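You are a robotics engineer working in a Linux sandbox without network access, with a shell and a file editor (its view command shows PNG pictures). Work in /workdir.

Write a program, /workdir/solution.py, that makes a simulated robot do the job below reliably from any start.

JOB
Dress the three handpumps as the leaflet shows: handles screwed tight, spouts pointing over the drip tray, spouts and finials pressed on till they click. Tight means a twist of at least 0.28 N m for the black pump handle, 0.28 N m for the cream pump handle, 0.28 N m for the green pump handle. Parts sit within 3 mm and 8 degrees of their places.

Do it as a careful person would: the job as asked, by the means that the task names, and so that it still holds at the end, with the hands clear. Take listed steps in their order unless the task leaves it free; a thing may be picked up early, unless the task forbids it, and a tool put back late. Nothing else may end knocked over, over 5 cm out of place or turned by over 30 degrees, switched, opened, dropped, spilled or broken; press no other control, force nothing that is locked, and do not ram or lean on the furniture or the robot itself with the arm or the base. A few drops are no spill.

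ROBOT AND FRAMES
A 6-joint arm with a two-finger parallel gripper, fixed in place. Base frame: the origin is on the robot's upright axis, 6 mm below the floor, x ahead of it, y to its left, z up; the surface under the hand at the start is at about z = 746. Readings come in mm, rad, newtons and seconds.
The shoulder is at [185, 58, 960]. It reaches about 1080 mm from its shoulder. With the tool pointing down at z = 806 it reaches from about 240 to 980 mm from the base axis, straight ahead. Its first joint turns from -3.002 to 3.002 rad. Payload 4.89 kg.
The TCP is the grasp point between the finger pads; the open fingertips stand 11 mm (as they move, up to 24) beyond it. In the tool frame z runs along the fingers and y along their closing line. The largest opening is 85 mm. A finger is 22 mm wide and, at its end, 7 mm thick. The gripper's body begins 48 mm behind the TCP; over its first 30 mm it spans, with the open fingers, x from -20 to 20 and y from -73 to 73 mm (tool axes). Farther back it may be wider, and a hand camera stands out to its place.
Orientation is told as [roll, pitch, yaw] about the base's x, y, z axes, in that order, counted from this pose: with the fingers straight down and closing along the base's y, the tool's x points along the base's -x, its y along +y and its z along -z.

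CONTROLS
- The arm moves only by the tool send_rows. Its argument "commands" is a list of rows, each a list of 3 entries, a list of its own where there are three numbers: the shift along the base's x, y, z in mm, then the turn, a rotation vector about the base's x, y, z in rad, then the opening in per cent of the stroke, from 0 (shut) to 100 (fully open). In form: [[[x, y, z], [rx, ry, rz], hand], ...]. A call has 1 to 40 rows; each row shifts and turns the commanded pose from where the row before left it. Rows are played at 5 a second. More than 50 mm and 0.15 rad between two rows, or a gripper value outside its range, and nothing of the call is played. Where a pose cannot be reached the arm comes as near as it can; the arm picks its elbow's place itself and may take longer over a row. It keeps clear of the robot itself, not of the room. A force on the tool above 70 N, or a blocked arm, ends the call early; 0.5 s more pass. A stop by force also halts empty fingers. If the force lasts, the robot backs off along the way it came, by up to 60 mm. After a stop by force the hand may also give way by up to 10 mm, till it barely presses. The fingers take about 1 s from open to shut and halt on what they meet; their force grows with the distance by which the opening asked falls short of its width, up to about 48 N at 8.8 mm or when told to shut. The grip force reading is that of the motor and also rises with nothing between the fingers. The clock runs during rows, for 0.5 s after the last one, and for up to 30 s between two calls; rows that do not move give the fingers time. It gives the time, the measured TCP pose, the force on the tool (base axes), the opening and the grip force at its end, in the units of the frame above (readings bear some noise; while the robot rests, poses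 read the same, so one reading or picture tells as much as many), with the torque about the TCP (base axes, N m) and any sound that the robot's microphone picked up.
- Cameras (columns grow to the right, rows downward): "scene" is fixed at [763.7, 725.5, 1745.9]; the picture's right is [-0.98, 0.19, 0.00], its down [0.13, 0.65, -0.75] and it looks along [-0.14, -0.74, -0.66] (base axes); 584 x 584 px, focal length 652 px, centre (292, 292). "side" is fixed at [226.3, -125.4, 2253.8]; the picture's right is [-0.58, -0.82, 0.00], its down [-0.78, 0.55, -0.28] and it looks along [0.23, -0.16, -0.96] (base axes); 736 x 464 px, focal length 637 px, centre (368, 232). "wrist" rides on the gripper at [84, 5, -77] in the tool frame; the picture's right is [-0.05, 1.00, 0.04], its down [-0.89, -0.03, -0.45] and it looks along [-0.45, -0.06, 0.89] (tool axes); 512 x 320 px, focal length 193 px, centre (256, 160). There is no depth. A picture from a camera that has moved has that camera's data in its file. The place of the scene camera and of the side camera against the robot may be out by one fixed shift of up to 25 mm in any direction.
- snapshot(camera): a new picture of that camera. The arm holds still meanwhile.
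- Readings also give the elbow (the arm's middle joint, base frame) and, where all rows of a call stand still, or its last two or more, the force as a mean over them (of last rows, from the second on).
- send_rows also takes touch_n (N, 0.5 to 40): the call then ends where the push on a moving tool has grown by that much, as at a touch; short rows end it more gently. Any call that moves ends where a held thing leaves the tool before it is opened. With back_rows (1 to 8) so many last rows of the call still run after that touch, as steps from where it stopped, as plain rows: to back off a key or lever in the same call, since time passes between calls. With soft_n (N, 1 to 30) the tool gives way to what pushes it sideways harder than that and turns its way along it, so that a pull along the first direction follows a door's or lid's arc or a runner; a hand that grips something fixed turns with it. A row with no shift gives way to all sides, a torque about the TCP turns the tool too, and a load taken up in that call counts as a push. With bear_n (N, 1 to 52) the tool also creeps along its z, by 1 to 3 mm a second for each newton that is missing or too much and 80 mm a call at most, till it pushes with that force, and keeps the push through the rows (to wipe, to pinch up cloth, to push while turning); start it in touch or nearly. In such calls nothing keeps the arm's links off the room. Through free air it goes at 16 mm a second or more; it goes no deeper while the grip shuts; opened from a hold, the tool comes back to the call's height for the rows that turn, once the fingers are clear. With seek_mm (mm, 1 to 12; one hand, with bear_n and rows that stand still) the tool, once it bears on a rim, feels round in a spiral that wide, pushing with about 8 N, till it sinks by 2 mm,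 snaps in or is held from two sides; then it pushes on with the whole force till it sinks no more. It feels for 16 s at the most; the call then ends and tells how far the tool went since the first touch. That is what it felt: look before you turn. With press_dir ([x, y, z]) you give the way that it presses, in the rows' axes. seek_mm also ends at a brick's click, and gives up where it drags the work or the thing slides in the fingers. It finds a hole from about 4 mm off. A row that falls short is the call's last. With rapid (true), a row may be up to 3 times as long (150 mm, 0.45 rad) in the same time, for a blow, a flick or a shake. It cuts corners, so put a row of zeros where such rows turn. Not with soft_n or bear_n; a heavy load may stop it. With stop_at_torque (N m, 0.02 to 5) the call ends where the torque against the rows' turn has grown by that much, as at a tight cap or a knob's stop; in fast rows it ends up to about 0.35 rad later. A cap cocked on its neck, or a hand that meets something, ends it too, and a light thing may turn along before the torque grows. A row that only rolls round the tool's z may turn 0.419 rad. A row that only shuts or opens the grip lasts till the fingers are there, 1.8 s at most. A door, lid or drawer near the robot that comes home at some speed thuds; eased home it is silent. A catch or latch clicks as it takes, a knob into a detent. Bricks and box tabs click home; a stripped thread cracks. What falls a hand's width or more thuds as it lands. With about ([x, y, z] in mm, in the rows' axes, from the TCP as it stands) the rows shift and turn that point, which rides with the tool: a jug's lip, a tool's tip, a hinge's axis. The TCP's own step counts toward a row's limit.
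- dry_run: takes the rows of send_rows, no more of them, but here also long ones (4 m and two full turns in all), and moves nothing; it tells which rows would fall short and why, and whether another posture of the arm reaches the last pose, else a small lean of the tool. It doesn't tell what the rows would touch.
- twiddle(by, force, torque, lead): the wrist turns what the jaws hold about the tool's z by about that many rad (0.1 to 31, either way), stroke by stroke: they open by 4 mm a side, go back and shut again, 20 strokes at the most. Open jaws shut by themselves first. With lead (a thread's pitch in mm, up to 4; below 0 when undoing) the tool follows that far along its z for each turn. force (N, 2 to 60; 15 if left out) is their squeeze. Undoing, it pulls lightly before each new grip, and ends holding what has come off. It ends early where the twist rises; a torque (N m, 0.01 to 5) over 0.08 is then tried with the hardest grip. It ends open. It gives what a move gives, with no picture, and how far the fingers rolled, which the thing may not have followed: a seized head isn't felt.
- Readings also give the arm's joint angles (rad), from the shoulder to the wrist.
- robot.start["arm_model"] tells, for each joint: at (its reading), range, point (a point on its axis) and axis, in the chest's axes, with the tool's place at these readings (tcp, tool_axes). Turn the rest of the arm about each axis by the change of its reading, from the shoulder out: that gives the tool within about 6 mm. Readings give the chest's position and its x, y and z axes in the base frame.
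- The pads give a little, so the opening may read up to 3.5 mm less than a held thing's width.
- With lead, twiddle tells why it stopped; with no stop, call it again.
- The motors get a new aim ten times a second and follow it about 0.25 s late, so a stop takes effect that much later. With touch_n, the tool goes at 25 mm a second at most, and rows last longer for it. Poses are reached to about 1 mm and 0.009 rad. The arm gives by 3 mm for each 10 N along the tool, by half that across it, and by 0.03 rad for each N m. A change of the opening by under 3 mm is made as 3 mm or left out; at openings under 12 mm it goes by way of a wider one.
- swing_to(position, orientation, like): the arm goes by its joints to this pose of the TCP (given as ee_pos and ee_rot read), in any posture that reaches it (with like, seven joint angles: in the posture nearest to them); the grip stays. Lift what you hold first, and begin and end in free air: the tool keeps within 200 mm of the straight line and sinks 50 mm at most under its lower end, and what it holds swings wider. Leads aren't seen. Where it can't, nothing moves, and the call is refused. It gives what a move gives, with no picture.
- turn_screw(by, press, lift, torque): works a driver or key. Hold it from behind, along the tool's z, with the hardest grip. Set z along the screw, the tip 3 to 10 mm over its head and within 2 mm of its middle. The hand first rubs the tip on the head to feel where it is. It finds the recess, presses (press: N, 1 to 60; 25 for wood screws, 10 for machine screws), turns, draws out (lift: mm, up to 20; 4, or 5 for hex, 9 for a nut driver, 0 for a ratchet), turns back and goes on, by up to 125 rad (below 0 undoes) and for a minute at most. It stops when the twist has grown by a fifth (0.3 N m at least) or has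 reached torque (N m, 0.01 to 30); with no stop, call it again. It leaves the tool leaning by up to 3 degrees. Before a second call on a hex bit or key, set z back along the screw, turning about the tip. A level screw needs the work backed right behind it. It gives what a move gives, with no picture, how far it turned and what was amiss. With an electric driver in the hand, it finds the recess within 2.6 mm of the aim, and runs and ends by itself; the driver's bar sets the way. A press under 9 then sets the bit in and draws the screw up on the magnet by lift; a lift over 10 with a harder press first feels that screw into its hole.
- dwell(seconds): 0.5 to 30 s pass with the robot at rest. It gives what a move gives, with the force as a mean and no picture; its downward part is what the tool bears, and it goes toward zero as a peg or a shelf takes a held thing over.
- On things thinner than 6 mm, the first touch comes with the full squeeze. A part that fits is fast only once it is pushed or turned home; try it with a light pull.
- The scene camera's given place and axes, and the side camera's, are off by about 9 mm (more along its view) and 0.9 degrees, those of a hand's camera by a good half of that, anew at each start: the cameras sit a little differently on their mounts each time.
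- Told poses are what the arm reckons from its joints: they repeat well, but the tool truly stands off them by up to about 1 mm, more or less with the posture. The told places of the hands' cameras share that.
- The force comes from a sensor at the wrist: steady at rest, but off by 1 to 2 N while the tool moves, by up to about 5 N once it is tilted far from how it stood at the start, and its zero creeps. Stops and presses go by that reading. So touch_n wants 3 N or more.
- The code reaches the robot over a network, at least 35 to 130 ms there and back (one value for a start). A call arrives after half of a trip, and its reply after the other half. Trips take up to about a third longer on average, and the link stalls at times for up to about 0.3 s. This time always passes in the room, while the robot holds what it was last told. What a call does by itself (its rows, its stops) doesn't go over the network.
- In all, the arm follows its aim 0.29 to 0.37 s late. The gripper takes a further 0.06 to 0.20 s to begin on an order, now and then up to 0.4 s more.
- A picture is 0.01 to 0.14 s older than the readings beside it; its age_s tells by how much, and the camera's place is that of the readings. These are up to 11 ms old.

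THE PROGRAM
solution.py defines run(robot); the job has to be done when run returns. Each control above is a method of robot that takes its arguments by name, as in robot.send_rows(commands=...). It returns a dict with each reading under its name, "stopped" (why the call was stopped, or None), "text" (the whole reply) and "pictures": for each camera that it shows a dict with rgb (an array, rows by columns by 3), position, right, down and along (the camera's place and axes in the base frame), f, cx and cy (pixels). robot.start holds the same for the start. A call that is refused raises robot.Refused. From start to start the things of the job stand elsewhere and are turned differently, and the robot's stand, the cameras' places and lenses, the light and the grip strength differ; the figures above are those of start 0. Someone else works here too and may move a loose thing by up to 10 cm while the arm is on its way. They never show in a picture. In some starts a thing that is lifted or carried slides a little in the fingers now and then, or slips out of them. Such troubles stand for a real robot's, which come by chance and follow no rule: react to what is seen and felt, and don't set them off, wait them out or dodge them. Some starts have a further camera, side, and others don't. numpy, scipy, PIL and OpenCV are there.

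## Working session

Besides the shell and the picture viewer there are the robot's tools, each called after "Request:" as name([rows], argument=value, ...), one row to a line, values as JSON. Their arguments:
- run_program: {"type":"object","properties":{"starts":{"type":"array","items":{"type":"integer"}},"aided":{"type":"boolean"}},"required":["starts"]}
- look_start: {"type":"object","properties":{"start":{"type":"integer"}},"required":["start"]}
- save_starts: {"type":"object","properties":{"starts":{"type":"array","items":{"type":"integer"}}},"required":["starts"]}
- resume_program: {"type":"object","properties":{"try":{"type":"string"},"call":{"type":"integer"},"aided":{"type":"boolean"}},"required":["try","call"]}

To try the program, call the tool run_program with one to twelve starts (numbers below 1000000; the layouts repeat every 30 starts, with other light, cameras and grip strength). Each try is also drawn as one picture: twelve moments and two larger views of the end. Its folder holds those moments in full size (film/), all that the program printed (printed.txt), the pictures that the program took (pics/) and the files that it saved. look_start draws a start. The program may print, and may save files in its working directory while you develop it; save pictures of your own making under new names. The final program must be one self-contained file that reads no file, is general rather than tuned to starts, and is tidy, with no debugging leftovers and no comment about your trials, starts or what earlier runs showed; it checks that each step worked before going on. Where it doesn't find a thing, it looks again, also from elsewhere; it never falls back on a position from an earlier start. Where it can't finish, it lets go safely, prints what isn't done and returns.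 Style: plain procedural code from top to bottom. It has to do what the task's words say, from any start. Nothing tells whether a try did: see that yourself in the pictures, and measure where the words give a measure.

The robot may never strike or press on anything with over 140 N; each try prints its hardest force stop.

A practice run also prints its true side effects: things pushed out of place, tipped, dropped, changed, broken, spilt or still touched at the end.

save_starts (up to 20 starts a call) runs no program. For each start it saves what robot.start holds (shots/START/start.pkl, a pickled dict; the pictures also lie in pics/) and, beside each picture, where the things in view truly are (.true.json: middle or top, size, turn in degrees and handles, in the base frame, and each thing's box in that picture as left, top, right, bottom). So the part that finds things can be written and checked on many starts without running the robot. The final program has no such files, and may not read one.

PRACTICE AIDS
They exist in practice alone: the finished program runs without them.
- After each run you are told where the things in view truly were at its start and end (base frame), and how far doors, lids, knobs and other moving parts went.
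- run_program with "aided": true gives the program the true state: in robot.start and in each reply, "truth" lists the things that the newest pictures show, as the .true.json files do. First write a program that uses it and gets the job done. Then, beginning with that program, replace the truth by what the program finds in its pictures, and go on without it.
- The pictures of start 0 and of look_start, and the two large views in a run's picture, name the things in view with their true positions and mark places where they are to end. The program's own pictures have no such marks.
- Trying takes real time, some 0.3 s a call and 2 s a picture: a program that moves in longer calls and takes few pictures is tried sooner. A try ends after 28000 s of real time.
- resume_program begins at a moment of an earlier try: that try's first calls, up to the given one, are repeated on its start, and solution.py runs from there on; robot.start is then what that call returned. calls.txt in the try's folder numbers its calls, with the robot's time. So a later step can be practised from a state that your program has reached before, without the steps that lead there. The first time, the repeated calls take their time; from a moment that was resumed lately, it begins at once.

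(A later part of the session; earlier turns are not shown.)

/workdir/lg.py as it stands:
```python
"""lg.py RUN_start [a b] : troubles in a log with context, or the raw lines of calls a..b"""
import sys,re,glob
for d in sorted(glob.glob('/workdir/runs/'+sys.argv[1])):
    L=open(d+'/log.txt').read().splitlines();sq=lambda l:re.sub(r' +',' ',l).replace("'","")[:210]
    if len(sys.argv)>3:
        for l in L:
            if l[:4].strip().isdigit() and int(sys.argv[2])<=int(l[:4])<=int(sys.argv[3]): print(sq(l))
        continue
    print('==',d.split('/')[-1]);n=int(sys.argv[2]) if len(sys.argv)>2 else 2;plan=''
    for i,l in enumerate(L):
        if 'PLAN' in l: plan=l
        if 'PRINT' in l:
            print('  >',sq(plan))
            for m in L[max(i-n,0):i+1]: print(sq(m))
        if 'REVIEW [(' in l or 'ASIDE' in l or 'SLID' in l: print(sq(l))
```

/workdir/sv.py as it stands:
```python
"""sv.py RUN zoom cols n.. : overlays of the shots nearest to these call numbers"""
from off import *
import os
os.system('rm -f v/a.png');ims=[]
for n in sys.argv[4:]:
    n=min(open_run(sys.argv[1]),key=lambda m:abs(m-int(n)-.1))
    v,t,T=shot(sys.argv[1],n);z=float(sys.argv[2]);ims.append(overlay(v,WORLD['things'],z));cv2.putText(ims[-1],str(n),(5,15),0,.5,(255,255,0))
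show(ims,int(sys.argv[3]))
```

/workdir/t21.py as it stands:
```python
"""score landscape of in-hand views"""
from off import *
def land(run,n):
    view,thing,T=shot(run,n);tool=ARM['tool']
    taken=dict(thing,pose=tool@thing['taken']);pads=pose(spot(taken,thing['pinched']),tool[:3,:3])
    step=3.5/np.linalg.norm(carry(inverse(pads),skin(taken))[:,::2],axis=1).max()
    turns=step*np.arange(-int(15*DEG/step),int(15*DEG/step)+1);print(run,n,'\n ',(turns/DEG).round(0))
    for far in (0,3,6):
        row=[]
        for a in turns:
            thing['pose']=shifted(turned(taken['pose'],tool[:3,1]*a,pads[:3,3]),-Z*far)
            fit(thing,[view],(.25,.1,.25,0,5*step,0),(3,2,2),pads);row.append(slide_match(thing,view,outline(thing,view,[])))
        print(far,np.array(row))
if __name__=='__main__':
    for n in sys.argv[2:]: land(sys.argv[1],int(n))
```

```bash
cd /workdir && python3 lg.py 030_start47 161 204 | cut -c1-175; python3 t21.py 030_start38 158;  python3 sv.py 030_start47 1 3 167 172 176 178 186 194; cp v/a.png v/b.png; python3 sv.py 030_start38 1.5 2 149 155 158 124
```

```text
 161 411.2 stayed spout moved(tool) [0. 0. 0.] [0. 0. 0.] edge 0.72 paint 0.81 
 161 411.2 FILL spout (110, 55, 31.3)
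 161 411.2 PLAN spout seat c11 24/25 hold (0, 0, 38) open 28/26 r 914 cpu 7
 162 420.1 . (5, array([ 0. , 0. , 100.9])) p [437.4, -524.6, 976.0] F [-0.6, -0.3, -0.3] T [0.07, -0.1, 0.03] w 26.5 
 163 425.4 . (23, array([-259.8, -366.4, -12.8])) p [178.0, -891.7, 963.0] F [-0.2, 0.5, 0.0] T [-0.02, -0.03, -0.02] w 26.5 
 164 425.4 check spout moved(tool) [ 0.2 0.3 -0.3] [-0.2 0.3 0. ] edge 0.63 paint 0.80 
 165 432.7 . (32, array([ 11.9, -12.4, -145.5])) {touch_n: 6} p [190.0, -903.3, 817.1] F [-0.7, -0.2, 2.1] T [0.15, -0.02, 0.04] w 26.5 
 166 433.8 . (2, array([-0.1, -0.8, 0.4])) {touch_n: 6} p [189.9, -903.9, 817.2] F [-0.6, -0.6, 1.6] T [0.18, -0.02, 0.05] w 26.5 
 167 433.8 check spout moved(tool) [-0.1 -0.2 0.2] [0.1 0.2 0.3] edge 0.81 paint 0.69 
 168 435.1 . (2, array([ 0.1, -0.3, 0.3])) {touch_n: 6} p [189.9, -903.9, 817.3] F [-0.5, 0.1, 1.0] T [0.07, -0.03, 0.01] w 26.5 
 169 437.0 . (2, array([0., 0., 0.])) p [189.8, -903.9, 818.2] F [-0.5, -0.4, 2.2] T [0.11, -0.05, 0.02] w 9.9 
 170 438.2 . (2, array([-1.2, 1.1, -0.1])) {touch_n: 8} p [188.9, -902.9, 818.0] F [-0.4, 0.4, 1.2] T [0.11, -0.09, 0.03] w 9.9 
 171 440.1 . (6, array([ 0., 0., 21.])) p [189.2, -902.9, 837.3] F [-0.9, -0.3, -2.7] T [0.11, -0.07, 0.03] w 9.9 
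 172 441.4 . (3, array([0., 0., 9.])) p [189.1, -903.6, 846.9] F [-0.4, -0.8, -2.8] T [0.05, -0.13, 0.03] w 9.9 
 174 442.6 . (2, array([ 0. , 0. , 45.6])) p [189.1, -903.5, 893.3] F [-0.5, -1.3, -2.6] T [0.12, -0.14, 0.05] w 9.9 
 175 447.2 . (19, array([194.2, 280.5, -0. ])) p [382.1, -622.7, 894.5] F [-3.7, -2.5, 0.9] T [-0.02, 0.05, 0.07] w 9.9 
 176 447.2 inhand spout moved(tool) [0. 0. 0.] [0. 0. 0.] edge 0.31 paint 0.67 
 177 448.7 . (9, array([ 0.7, 0.4, -36.4])) {touch_n: 5} p [383.1, -622.5, 893.3] F [-0.5, -0.4, -2.9] T [0.21, -0.21, 0.04] w 9.9 stopped in row 3: the force on the tool chan
 178 448.7 inhand spout moved(tool) [-0. -0. -0.] [ 0. -0. 0.] edge 0.30 paint 0.66 
 179 450.1 . (9, array([ -0.3, 0.2, -35.2])) {touch_n: 5} p [382.8, -622.8, 893.4] F [-1.8, 0.0, -1.2] T [0.16, -0.1, 0.03] w 9.9 stopped in row 3: the force on the tool chang
 180 451.2 . (29, array([ 0. , 0. , -68.3])) {touch_n: 4} p [382.8, -623.5, 893.7] F [-1.6, -0.8, -1.5] T [0.17, -0.06, 0.04] w 9.9 stopped in row 3: the force on the tool cha
 181 465.4 . (5, array([0., 0., 0.])) {bear_n: 8, seek_mm: 3, press_dir: [0, 0, -1]} p [384.8, -619.6, 887.8] F [-0.9, -1.8, -0.4] T [0.22, -0.25, 0.09] w 9.9 stopped in row 5
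 182 466.6 . (27, array([ 0. , 0. , -62.8])) {touch_n: 4} p [384.6, -619.8, 887.8] F [-1.6, -1.7, -1.3] T [0.27, -0.17, 0.1] w 9.9 stopped in row 3: the force on the tool chan
 183 483.9 . (5, array([0., 0., 0.])) {bear_n: 8, seek_mm: 5, press_dir: [0, 0, -1]} p [385.0, -613.5, 880.8] F [-4.1, -3.6, 3.9] T [0.0, 0.06, 0.04] w 9.9 
 184 485.1 . (24, array([ 0. , 0. , -55.9])) {touch_n: 4} p [385.8, -613.1, 879.9] F [-0.4, -0.4, -1.7] T [0.26, -0.14, 0.03] w 9.9 stopped in row 3: the force on the tool cha
 185 486.6 . (4, array([ 0., 0., -12.])) p [386.6, -612.7, 879.2] F [-2.0, 1.0, 17.6] T [0.4, -0.26, 0.08] w 9.9 
 186 487.6 . (4, array([-3. , -9.2, -9.8])) {touch_n: 5} p [386.2, -613.1, 879.4] F [-1.2, 0.9, 0.9] T [0.36, -0.03, 0.01] w 9.9 stopped in row 2: the force on the tool change
 187 487.6 inhand spout moved(tool) [ 0. 0. -0.] [-0. -0. -0.] edge 0.35 paint 0.57 
 188 489.1 . (6, array([ -3.4, -9.2, -21.3])) {touch_n: 5} p [386.4, -614.0, 879.5] F [-1.2, -1.0, -1.5] T [0.14, -0.08, 0.02] w 9.9 stopped in row 3: the force on the tool ch
 189 490.1 . (23, array([ 0. , 0. , -54.5])) {touch_n: 4} p [386.6, -614.1, 879.5] F [-0.6, -1.6, -1.1] T [0.18, -0.12, 0.05] w 9.9 stopped in row 3: the force on the tool cha
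 190 507.5 . (5, array([0., 0., 0.])) {bear_n: 8, seek_mm: 5, press_dir: [0, 0, -1]} p [389.7, -617.9, 879.5] F [3.5, 3.9, 5.6] T [0.45, -0.48, 0.04] w 9.9 
 191 508.6 . (23, array([ 0. , 0. , -54.5])) {touch_n: 4} p [388.4, -617.8, 879.4] F [0.1, 0.6, -1.2] T [0.18, -0.21, 0.02] w 9.9 stopped in row 3: the force on the tool chang
 192 510.2 . (4, array([ 0. , 0. , -11.4])) p [388.0, -618.0, 879.0] F [1.1, 4.2, 19.0] T [0.45, -0.36, 0.1] w 9.9 
 193 511.3 . (4, array([-5.6, -4.5, -9.9])) {touch_n: 5} p [387.8, -618.2, 879.4] F [-0.3, 0.4, 2.1] T [0.27, -0.1, 0.01] w 9.9 stopped in row 3: the force on the tool changed
 194 511.3 SLID spout [9.2 0.1 1.2] 
 194 511.3 inhand spout moved(tool) [9.2 0.1 1.2] [-0. -9. 0.] edge 0.44 paint 0.55 
 195 512.8 . (4, array([ -0.5, -8. , -12.2])) {touch_n: 5} p [388.9, -620.9, 880.1] F [-1.2, -1.2, -0.3] T [0.26, -0.09, 0.04] w 9.9 stopped in row 3: the force on the tool ch
 196 513.9 . (20, array([ 0. , 0. , -46.4])) {touch_n: 4} p [388.9, -620.8, 880.1] F [-0.4, -1.4, -1.9] T [0.24, -0.18, 0.05] w 9.9 stopped in row 3: the force on the tool cha
 197 531.2 . (5, array([0., 0., 0.])) {bear_n: 8, seek_mm: 5, press_dir: [0, 0, -1]} p [392.5, -615.4, 879.5] F [-4.0, 0.1, 7.3] T [0.22, 0.04, 0.05] w 9.9 
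 198 532.6 . (20, array([ 0. , 0. , -45.8])) {touch_n: 4} p [393.0, -615.5, 879.9] F [-2.4, -0.5, 0.6] T [0.1, 0.02, 0.0] w 9.9 stopped in row 3: the force on the tool changed
 199 549.9 . (5, array([0., 0., 0.])) {bear_n: 8, seek_mm: 9, press_dir: [0, 0, -1]} p [394.6, -608.4, 879.2] F [-4.2, -2.5, 7.5] T [0.02, 0.13, 0.03] w 9.9 
 200 551.1 . (20, array([ 0. , 0. , -45.5])) {touch_n: 4} p [394.8, -607.8, 879.3] F [-2.4, -3.3, 0.7] T [0.08, -0.05, 0.07] w 9.9 stopped in row 3: the force on the tool chan
 201 552.2 . (2, array([ 0. , 0. , -2.7])) p [395.3, -607.6, 879.4] F [-3.5, -2.5, 4.1] T [0.01, -0.01, 0.06] w 9.9 
 201 552.2 INSERTED spout [15.8 10. 36.7] [-6.7 -6. 0.4]
 201 552.2 PRINT Trouble: the spout did not go into its seat.
 201 552.2 PRINT Trouble: there is no place to set the spout down.
 201 552.2 PRINT Trouble: there is no place to set the spout down.
 201 552.2 PRINT Trouble: there is no place to set the spout down.
 201 552.2 PRINT Trouble: there is no place to set the spout down.
 201 552.2 PRINT Trouble: there is no place to set the spout down.
 201 552.2 PRINT Trouble: there is no place to set the spout down.
 201 552.2 PRINT Trouble: there is no place to set the spout down.
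 201 552.2 PRINT Trouble: there is no place to set the spout down.
 201 552.2 PRINT Trouble: there is no place to set the spout down.
 201 552.2 PRINT Trouble: there is no place to set the spout down.
 202 583.3 . (16, array([ 0. , 0. , -72.3])) {touch_n: 4} p [395.5, -607.7, 879.6] F [-1.3, -2.3, -0.7] T [0.1, -0.08, 0.04] w 9.9 stopped in row 2: the force on the tool chan
 203 584.8 . (2, array([0., 0., 0.])) p [395.4, -607.7, 879.8] F [-0.9, -1.2, 1.3] T [0.18, -0.01, 0.02] w 26.5 
 204 586.7 . (6, array([-14.5, 12.6, 40.7])) p [381.4, -594.5, 919.8] F [-0.7, -1.2, -0.4] T [0.14, -0.08, 0.02] w 26.5 
030_start38 158 
  [-14. -13. -11. -10.  -8.  -6.  -5.  -3.  -2.   0.   2.   3.   5.   6.   8.  10.  11.  13.  14.]
0 [0.25 0.27 0.32 0.39 0.48 0.6  0.63 0.55 0.5  0.45 0.42 0.44 0.5  0.5  0.47 0.44 0.41 0.33 0.28]
3 [0.26 0.28 0.28 0.26 0.17 0.11 0.08 0.08 0.08 0.1  0.11 0.12 0.12 0.17 0.2  0.24 0.26 0.34 0.34]
6 [0.17 0.11 0.09 0.12 0.12 0.1  0.1  0.13 0.13 0.14 0.16 0.16 0.2  0.23 0.24 0.24 0.24 0.24 0.23]
```

View /workdir/v/b.png

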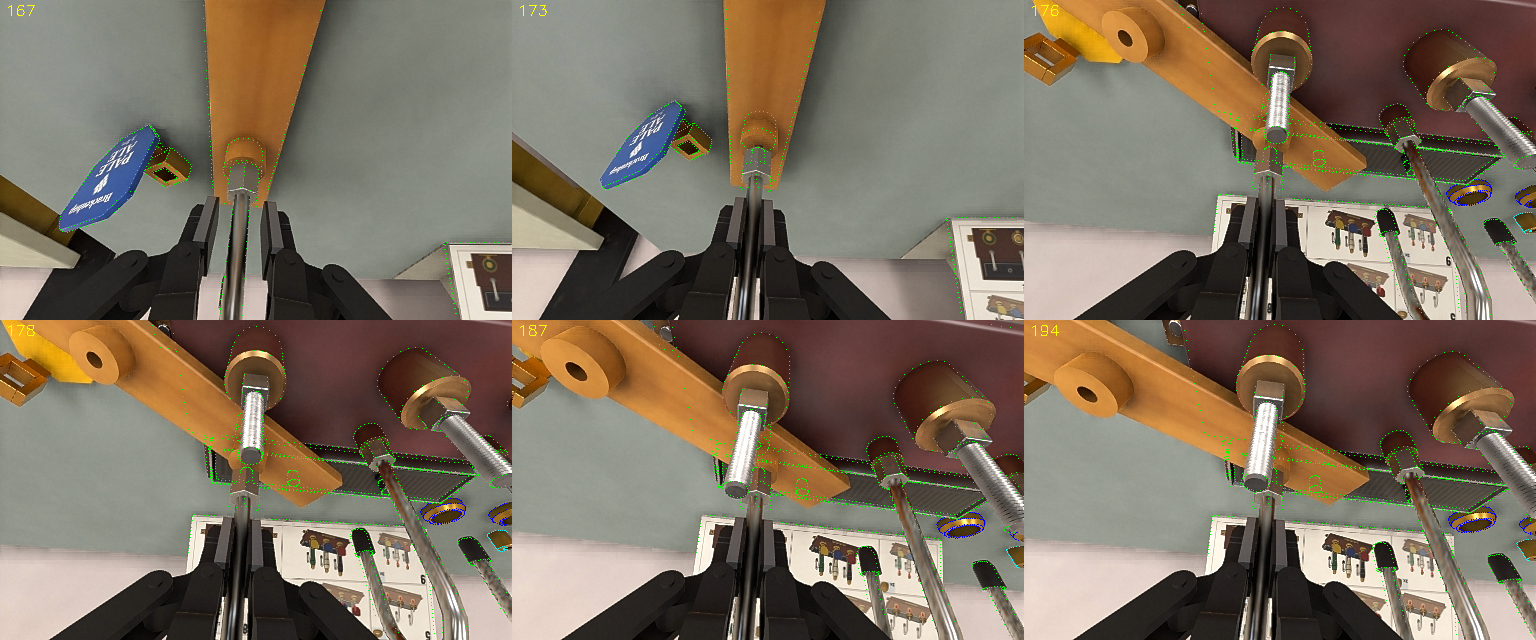

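View /workdir/v/a.png

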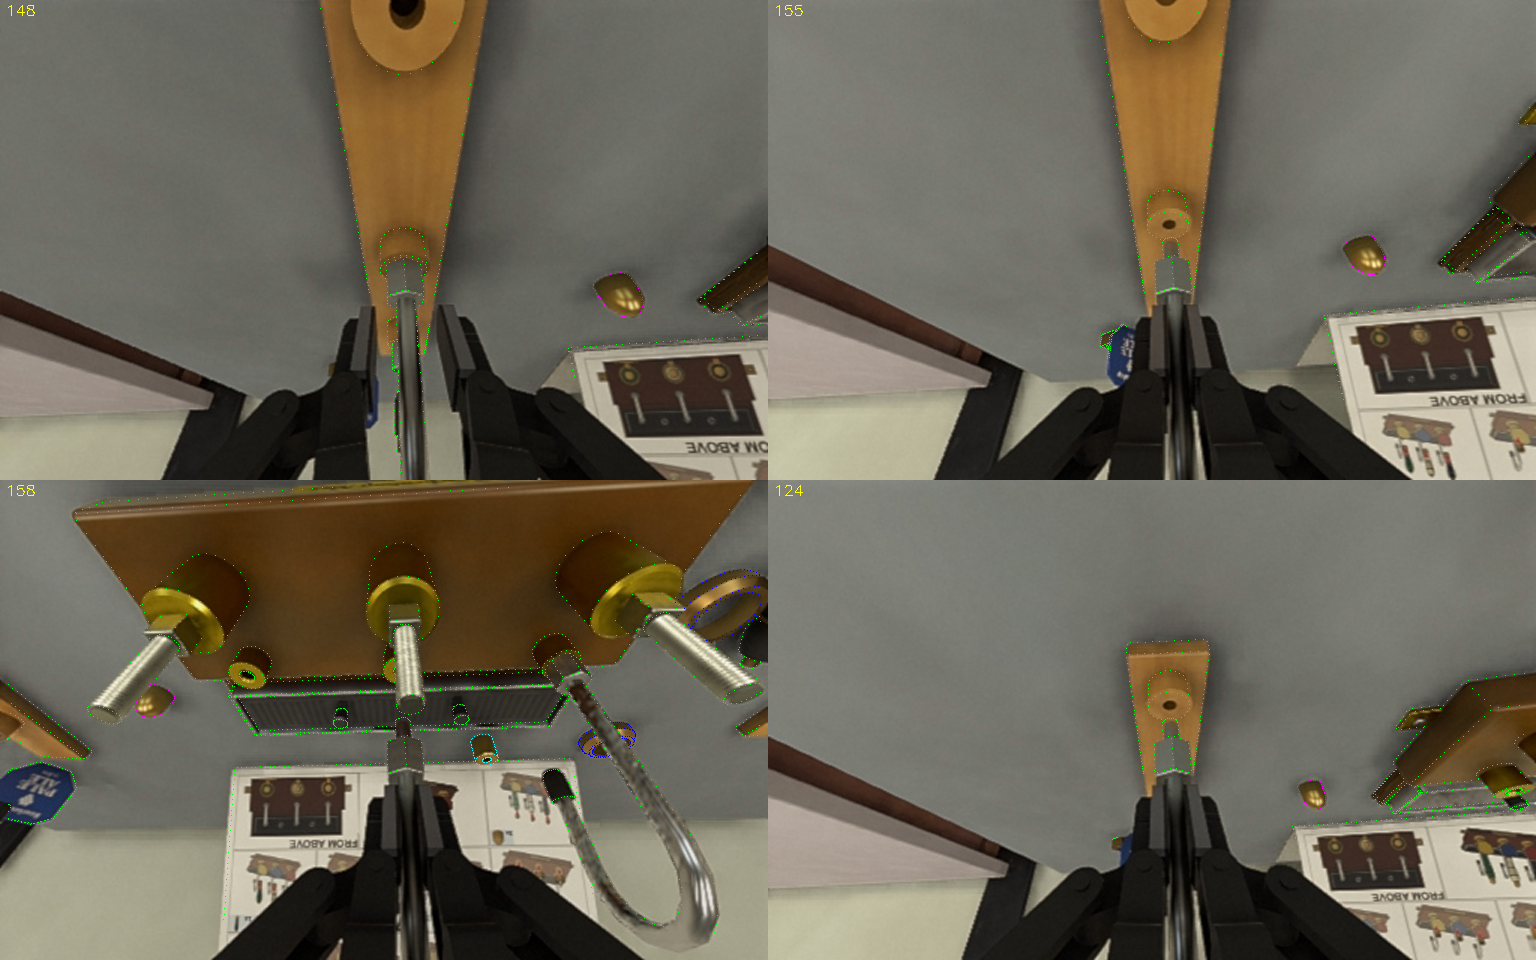

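```bash
cd /workdir && wc src/*.py && cat src/h_work.py
```

```text
  183  1226  8638 src/a_shapes.py
  244  1579 12303 src/b_fit.py
  243  1760 13590 src/c_find.py
  184  1241  9101 src/d_arm.py
   76   536  4103 src/e_travel.py
  161  1071  8678 src/f_survey.py
  259  1985 14283 src/g_plan.py
  346  1956 15852 src/h_work.py
 1696 11354 86548 total


# ---------------------------------------------------------------- taking and putting

# A part's height over its seat at which it first meets it, below which it has entered, and below which it is home.
ENTRIES = dict(tray=(7, 4, 2.3), grid=(16, 8, 2.5), spout=(17, 10, 5), collar=(43.5, 12, 4), clip=(58.5, 9.5, 4),
               ferrule=(42.5, 12.5, 4), handle=(14, 11.5, 10.5), finial=(9.5, 6, 5))
SNAPPING = ("spout", "finial")


def lower(*targets):
    """Go through poses nearby, watching for anything in the way."""
    poses = [p for leg in zip((ARM["aim"],) + targets, targets) for p in route(*leg, 5)]
    if play(poses + poses[-1:], touch_n=6):
        require(distance(ARM["tool"], targets[-1]) < 2, "the hand met something on its way down")
    else:
        trim(targets[-1])


def let_go():
    """If the hand is at a part, open it and draw it back."""
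    if ARM["leave"] is not None:
        thing, opening = ARM["leave"]
        ARM.update(held=None, leave=None)
        jaws(opening)
        move(backed_off(ARM["aim"], thing), 10)


def stayed(thing):
    return support(thing, [snap()]) > 0.3


def check_on(thing):
    """Look whether a part and those around it still lie where they were, and refine its place by the new picture."""
    view = snap()
    settle(thing, thing["views"] + [view], (3, 2, 2))
    require(support(thing, [view]) > 0.3, f"the {name(thing)} is not where it was")
    thing["score"] = max(thing["score"], match(thing, [view], 3))
    for other in loose_parts():
        if other.get("doubts", 0) < 2 and gap_between(thing, other) < 180 and support(other, [view]) < 0.25:
            other.update(doubted=True, doubts=other.get("doubts", 0) + 1)
            raise RuntimeError(f"the {name(other)} is not where it was")


def grasp(plan):
    thing = plan["thing"]
    require(travel(backed_off(plan["tool"], thing), plan["opening"]), f"there is no way to the {name(thing)}")
    for shares in ((1, 0), (0,)):
        check_on(thing)
        tool = thing["pose"] @ inverse(plan["grip"])
        require(distance(tool, plan["tool"]) < 6, f"the {name(thing)} has shifted")
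        ARM["leave"] = thing, plan["opening"]
        lower(*(backed_off(tool, thing, share) for share in shares))
    jaws(0)
    require(abs(ARM["width"] + 1 - plan["width"]) < 4.5, f"the fingers did not close on the {name(thing)}")
    grip = inverse(ARM["tool"]) @ thing["pose"]
    grip = shifted(grip, -Y * carry(grip, np.array(plan["hold"][0]) * size(thing)))
    ARM.update(held=thing, grip=grip, touched=thing)
    thing.update(pose=ARM["tool"] @ grip, lay=thing["pose"], taken=grip, gripped=ARM["width"], pinched=plan["hold"][0],
                 sag=-ARM["tool"][2, :3], views=[], clicked=False, score=1)


def lies_flat(rack):
    """Whether the rack still lies on the table, though perhaps nudged."""
    view = snap()
    if support(rack, [view]) < 0.35:
        fit(rack, [view], (2, 2, 0, 0, 0, 1), (8, 7, 6, 5, 4, 3))
    return support(rack, [view]) > 0.3


def lift(thing):
    """Lift the held part clear. A spout is set straight first, and rocked if its rack clings to it."""
    if thing["kind"] != "spout" or not upright(thing):
        move(shifted(ARM["aim"], 30 * Z), 5)
        return
    foot, rack = spot(thing, 9 * Z), things_of("spout rack")[0]
    straight = turned(ARM["aim"], np.cross(thing["pose"][:3, 2], Z), foot)
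    for rock in np.array([0, 1.5, 3]) * DEG:
        move(straight, 3, touch_n=8)
        play([shifted(turned(straight, rock * turn(Z * k) @ X, foot), Z * k) for k in range(1, 22, 1 if rock else 4)])
        move(shifted(straight, 30 * Z), 5)
        if rack["pose"] is None or lies_flat(rack):
            return
    move(straight, 3, touch_n=8)
    let_go()
    raise RuntimeError("the spout did not come out of its rack")


def slide_match(thing, view, index):
    """How much of the outline lies on edges, counting those parts that tell of a slide between the pads."""
    _, slope, offset, clarity, length = edge_offsets(thing, view, index, 2)
    weight = length * np.sqrt(1.001 - (unit(slope) @ ARM["tool"][:3, 1]) ** 2)
    return (weight * clarity * np.exp(-offset ** 2)).sum() / (weight.sum() + 5)


def look_in_hand(thing, missed=()):
    """See whether the held part has sunk or turned between the pads, and correct the grip where the picture clearly shows it.

    Grips like those with which the part has missed its seat count as less likely.
    """
    view, tool = snap(), ARM["tool"]
    taken = dict(thing, pose=tool @ thing["taken"])
    pads = pose(spot(taken, thing["pinched"]), tool[:3, :3])
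    step = 3.5 / np.linalg.norm(carry(inverse(pads), skin(taken))[:, ::2], axis=1).max()
    turns = step * np.arange(-int(15 * DEG / step), int(15 * DEG / step) + 1)
    downs = [-Z] + [tool[:3, :3] @ thing["sag"]] * int(tool[2, :3] @ thing["sag"] > -0.9)
    guesses, fits = [(0.0, taken["pose"]), (0.02, thing["pose"])], [(-0.2, thing["pose"])]
    for angle, slide in itertools.product(turns, [0 * Z] + [down * far for down in downs for far in (3, 6, 9)]):
        thing["pose"] = shifted(turned(taken["pose"], tool[:3, 1] * angle, pads[:3, 3]), slide)
        fit(thing, [view], (0.25, 0.1, 0.25, 0, 5 * step, 0), (3, 2, 2), pads)
        moved = np.hypot(np.linalg.norm(slide), angle / DEG)
        guesses.append((0.13 + 0.008 * moved, thing["pose"]) if moved else (0.0, thing["pose"]))
    for doubt, thing["pose"] in guesses:
        index = outline(thing, view, [])
        misses = sum(np.hypot(*(tool @ grip - thing["pose"])[:2, 3]) < 4 for grip in missed)
        if len(index) > 4:
            fits.append((slide_match(thing, view, index) - doubt - 0.07 * misses, thing["pose"] if doubt else taken["pose"]))
    thing["pose"] = max(fits, key=first)[1]
    ARM["grip"] = inverse(tool) @ thing["pose"]


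def height_over(thing, goal):
    return (thing["pose"][2, 3] - goal[2, 3]) / size(thing)


def caught():
    """Whether the held part's foot is in a hole: it then meets the hole's wall to either side."""
    begin, felt = ARM["tool"], True
    for side in (1, -1):
        felt = felt and move(shifted(begin, 7 * side * unit(begin[:3, 1] * [1, 1, 0]) + Z), 1.5, touch_n=4)
        move(begin, 5)
    return felt


def insert(thing, goal):
    """Bring the held part over its seat and let it down by feel. The tray and the grid have play there, and are centred."""
    socket = thing["kind"] == "spout" and depth_in(things_of("plinth")[0], goal[None, :3, 3])[0] > 0
    meets, entered, home = ENTRIES[thing["kind"]]
    above, missed = shifted(goal, Z * (meets * size(thing) + 7)), []
    for reaches in ((3, 5), (5,), (5, 9)):
        for look in (True, False):
            if not move(above @ inverse(ARM["grip"]), 5, touch_n=5):
                trim(above @ inverse(ARM["grip"]))
            if look:
                look_in_hand(thing, missed)
        for reach in (0,) + reaches:
            if reach:
                play([ARM["aim"]] * 5, bear_n=8, seek_mm=reach, press_dir=[0, 0, -1])
            touched = move(shifted(ARM["aim"], Z * (goal[2, 3] - thing["pose"][2, 3] - 9)), 2.5, touch_n=4)
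            if not touched or height_over(thing, goal) < home:
                break
        if touched and height_over(thing, goal) < entered and (not socket or caught()):
            if thing["kind"] in ("tray", "grid"):
                trim(at_height(goal @ inverse(ARM["grip"]), ARM["tool"][2, 3] + 0.7))
            return
        missed.append(ARM["grip"])
        move(shifted(ARM["aim"], Z * (above[2, 3] + 10 - thing["pose"][2, 3])), 5)
    raise RuntimeError(f"the {name(thing)} did not go into its seat")


def press(thing):
    """Push straight down, harder and harder and giving way sideways, till the part clicks; then ease off."""
    begin = ARM["tool"]
    for _ in range(14):
        if thing["clicked"] or ARM["force"][2] > 58 or distance(begin, ARM["tool"]) > 7:
            break
        move(shifted(ARM["aim"], [*(0.12 * ARM["force"][:2]), -min((63 - ARM["force"][2]) / 3.3, 5)]), 2.6)
    move(ARM["tool"], 5)


def put(plan, goals):
    """Carry the held part to the plan's goal, or to another of the goals if it has slid too far for that, and leave it there."""
    thing = plan["thing"]
    for _ in range(3):
        require(travel(plan["goal"] @ inverse(ARM["grip"]), 0), f"there is no way for the {name(thing)}")
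        look_in_hand(thing)
        if distance(inverse(plan["grip"]), inverse(ARM["grip"])) < 3 and np.linalg.norm(turn_between(plan["grip"], ARM["grip"])) < 3 * DEG:
            break
        plan = best_goal(dict(plan, grip=ARM["grip"]), goals, scenery(neighbours(thing)), {})
        require(plan["cost"] < np.inf, f"the {name(thing)} has slid too far in the fingers")
    ARM["leave"] = thing, plan["release"]
    if "seat" in plan or thing["kind"] == "spout" and plan["goal"][2, 2] > 0.99:
        insert(thing, plan["goal"])
    elif not move(shifted(plan["goal"], 12 * Z) @ inverse(ARM["grip"]), 5, touch_n=5):
        move(shifted(ARM["aim"], -40 * Z), 2.5, touch_n=4)
    if "seat" in plan and thing["kind"] in SNAPPING:
        thing["presses"] = 0
        press(thing)
    let_go()
    thing["pose"] = shifted(plan["goal"], 6 * Z) if "seat" in plan and thing["kind"] == "handle" else plan["goal"]
    require(stayed(thing), f"the {name(thing)} is not where it was put")


# ---------------------------------------------------------------- fastening

def hand_over(thing, height, roll, opening):
    """Lower the upright hand over a part on a pump till the TCP is at this height on it, with the last joint at this angle."""
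    tool = hand_pose(thing["pose"][:3, 3] + Z * height, 0)
    tool = rolled(tool, roll - posture(tool)[0][5])
    require(travel(tool, opening), f"there is no way to the {name(thing)}")
    ARM["leave"] = thing, opening
    lower(tool)
    return tool


def screw_tight(handle):
    """Spin a handle down its thread in long strokes from above, then tighten it by the twist that the wrist feels."""
    width = 38 * size(handle)
    begin = hand_over(handle, 116 * size(handle) + fingertip(width), -2.7, width + 20)
    for _ in range(9):
        jaws(0)
        require(abs(ARM["width"] - width) < 6, f"the fingers did not close on the {name(handle)}")
        stopped = play([rolled(ARM["aim"], 0.15 * k) for k in range(1, 37)], bear_n=6, stop_at_torque=0.25)
        if stopped:
            stopped = note(ARM["robot"].twiddle(by=3, force=40, torque=0.45))["stopped"]
        jaws(width + 20)
        if "rose to the torque" in str(stopped):
            return let_go()
        back = -2.7 - posture(ARM["aim"])[0][5]
        play([rolled(ARM["aim"], back * k / 15) for k in range(1, 16)], rapid=True)
        move(begin, 5)
        trim(begin)
    raise RuntimeError(f"the {name(handle)} did not get tight")


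def press_home(thing):
    """Press a spout by its nut, or a finial with the shut fingertips."""
    if thing["kind"] == "spout":
        plan = best_plan(thing, None, neighbours(thing), HOLDS["spout"][:1])
        require(plan["cost"] < np.inf, "the hand does not get at the spout's nut")
        grasp(plan)
    else:
        ARM["touched"] = thing
        hand_over(thing, 29 * size(thing) + fingertip(0) + 10, 0, 0)
        move(shifted(ARM["aim"], -16 * Z), 2.5, touch_n=4)
    thing["presses"] += 1
    press(thing)
    let_go()
    require(thing["clicked"], f"the {name(thing)} did not click")


def seated(thing, seat):
    """Whether a part sits in a seat, though perhaps not yet fastened."""
    off = min(np.linalg.norm(turn_between(thing["pose"], goal)) for goal in seat_poses(seat))
    return (thing["shape"] is seat["shape"] and np.linalg.norm((thing["pose"] - seat["pose"])[:2, 3]) < 5
            and height_over(thing, seat["pose"]) < ENTRIES[thing["kind"]][1] and off < (12 if thing["kind"] in ROUND else 6) * DEG)


# ---------------------------------------------------------------- the job

def free_hand(seats):
    """Put what the hand still holds on a free place, and draw the hand back."""
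    thing = ARM["held"]
    if thing is None:
        return let_go()
    held = dict(thing=thing, grip=ARM["grip"], width=ARM["width"], cost=0)
    thing["doubted"] = True
    as_it_lay = resting(thing, turn_between(pose(), thing["lay"]) / DEG)
    for rise, rests in itertools.product((0, 5, 14), (set_down_rests(thing), [as_it_lay])):
        for places in parking_places(thing, rests, seats):
            goals = [shifted(place, Z * rise) for place in places]
            plan = best_goal(held, goals, scenery(neighbours(thing)), {})
            if plan["cost"] < np.inf:
                return put(plan, goals)
    raise RuntimeError(f"there is no place to set the {name(thing)} down")


def leave_here():
    """Let what the hand holds down till it rests on something, and let go."""
    if ARM["held"] is not None:
        move(shifted(ARM["aim"], Z * (WORLD["table"] - 5 - skin(ARM["held"])[:, 2].min())), 5, touch_n=4)
    let_go()


def work_on(seat, seats):
    """Make one move toward filling a seat. A part is in doubt while it is handled, and is looked for if that went wrong."""
    free_hand(seats)
    for thing in WORLD["things"]:
        if thing.get("doubted") or thing["pose"] is None and thing["shape"] is seat["shape"]:
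            look_again(thing, seats)
    thing = next((part for part in loose_parts() if seated(part, seat) and (part["clicked"] or part["presses"] < 2)), None)
    if thing is not None:
        thing["doubted"] = True
        if thing["kind"] == "handle":
            screw_tight(thing)
        elif thing["kind"] in SNAPPING and not thing["clicked"]:
            press_home(thing)
        thing.update(pose=seat["pose"], mounted=True, doubted=False)
        seat["part"] = thing
        return
    plan = next_move(seat, seats)
    for thing in loose_parts():
        thing["doubted"] = thing is plan["thing"] if plan["cost"] < np.inf else thing["shape"] is seat["shape"]
    require(plan["cost"] < np.inf, "no such part lies where the hand can take it")
    WORLD["failed"] += [plan["tool"], plan["goal"] @ inverse(plan["grip"])]
    grasp(plan)
    lift(plan["thing"])
    put(plan, seat_poses(seat) if "seat" in plan else [plan["goal"]])
    del WORLD["failed"][-2:]
    plan["thing"]["doubted"] = "seat" not in plan


def attempt(step, *arguments):
    """Carry out a step. Tells whether it went without trouble."""
    try:
        step(*arguments)
    except (RuntimeError, ARM["robot"].Refused) as trouble:
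        print(f"Trouble: {trouble}.")
        return False
    return True


def fill(seat, seats):
    """Get a part into a seat and fasten it. Tells whether that was done."""
    troubles = 0
    for _ in range(24):
        if "part" not in seat and troubles < 10:
            troubles += not attempt(work_on, seat, seats)
    return "part" in seat


def inspect(seats):
    """Look at the pumps from three sides; a seat whose part does not show there counts as empty."""
    plinth, views = things_of("plinth")[0], []
    for side in (-90, 0, 90):
        views += picture_of(spot(plinth, (0, 50, 120)), heading(plinth["pose"][:3, 1]) + side * DEG, 40, 320)
    for seat in seats:
        if "part" in seat and support(seat["part"], views) < 0.25:
            del seat["part"]


def run(robot):
    learn_arm(robot)
    home, seats = at_radius(ARM["tool"], 420), []
    if not any(attempt(survey, seats) for _ in range(3)):
        print("Not done: no part is fitted.")
        return
    for seat in seats:
        if not fill(seat, seats):
            break
    if not attempt(free_hand, seats):
        attempt(leave_here)
    attempt(inspect, seats)
    attempt(travel, at_height(home, WORLD["table"] + 430), 85)
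    undone = [name(seat) for seat in seats if "part" not in seat]
    print("Not done: " + ", ".join(undone) + "." if undone else "The three pumps are dressed.")
```

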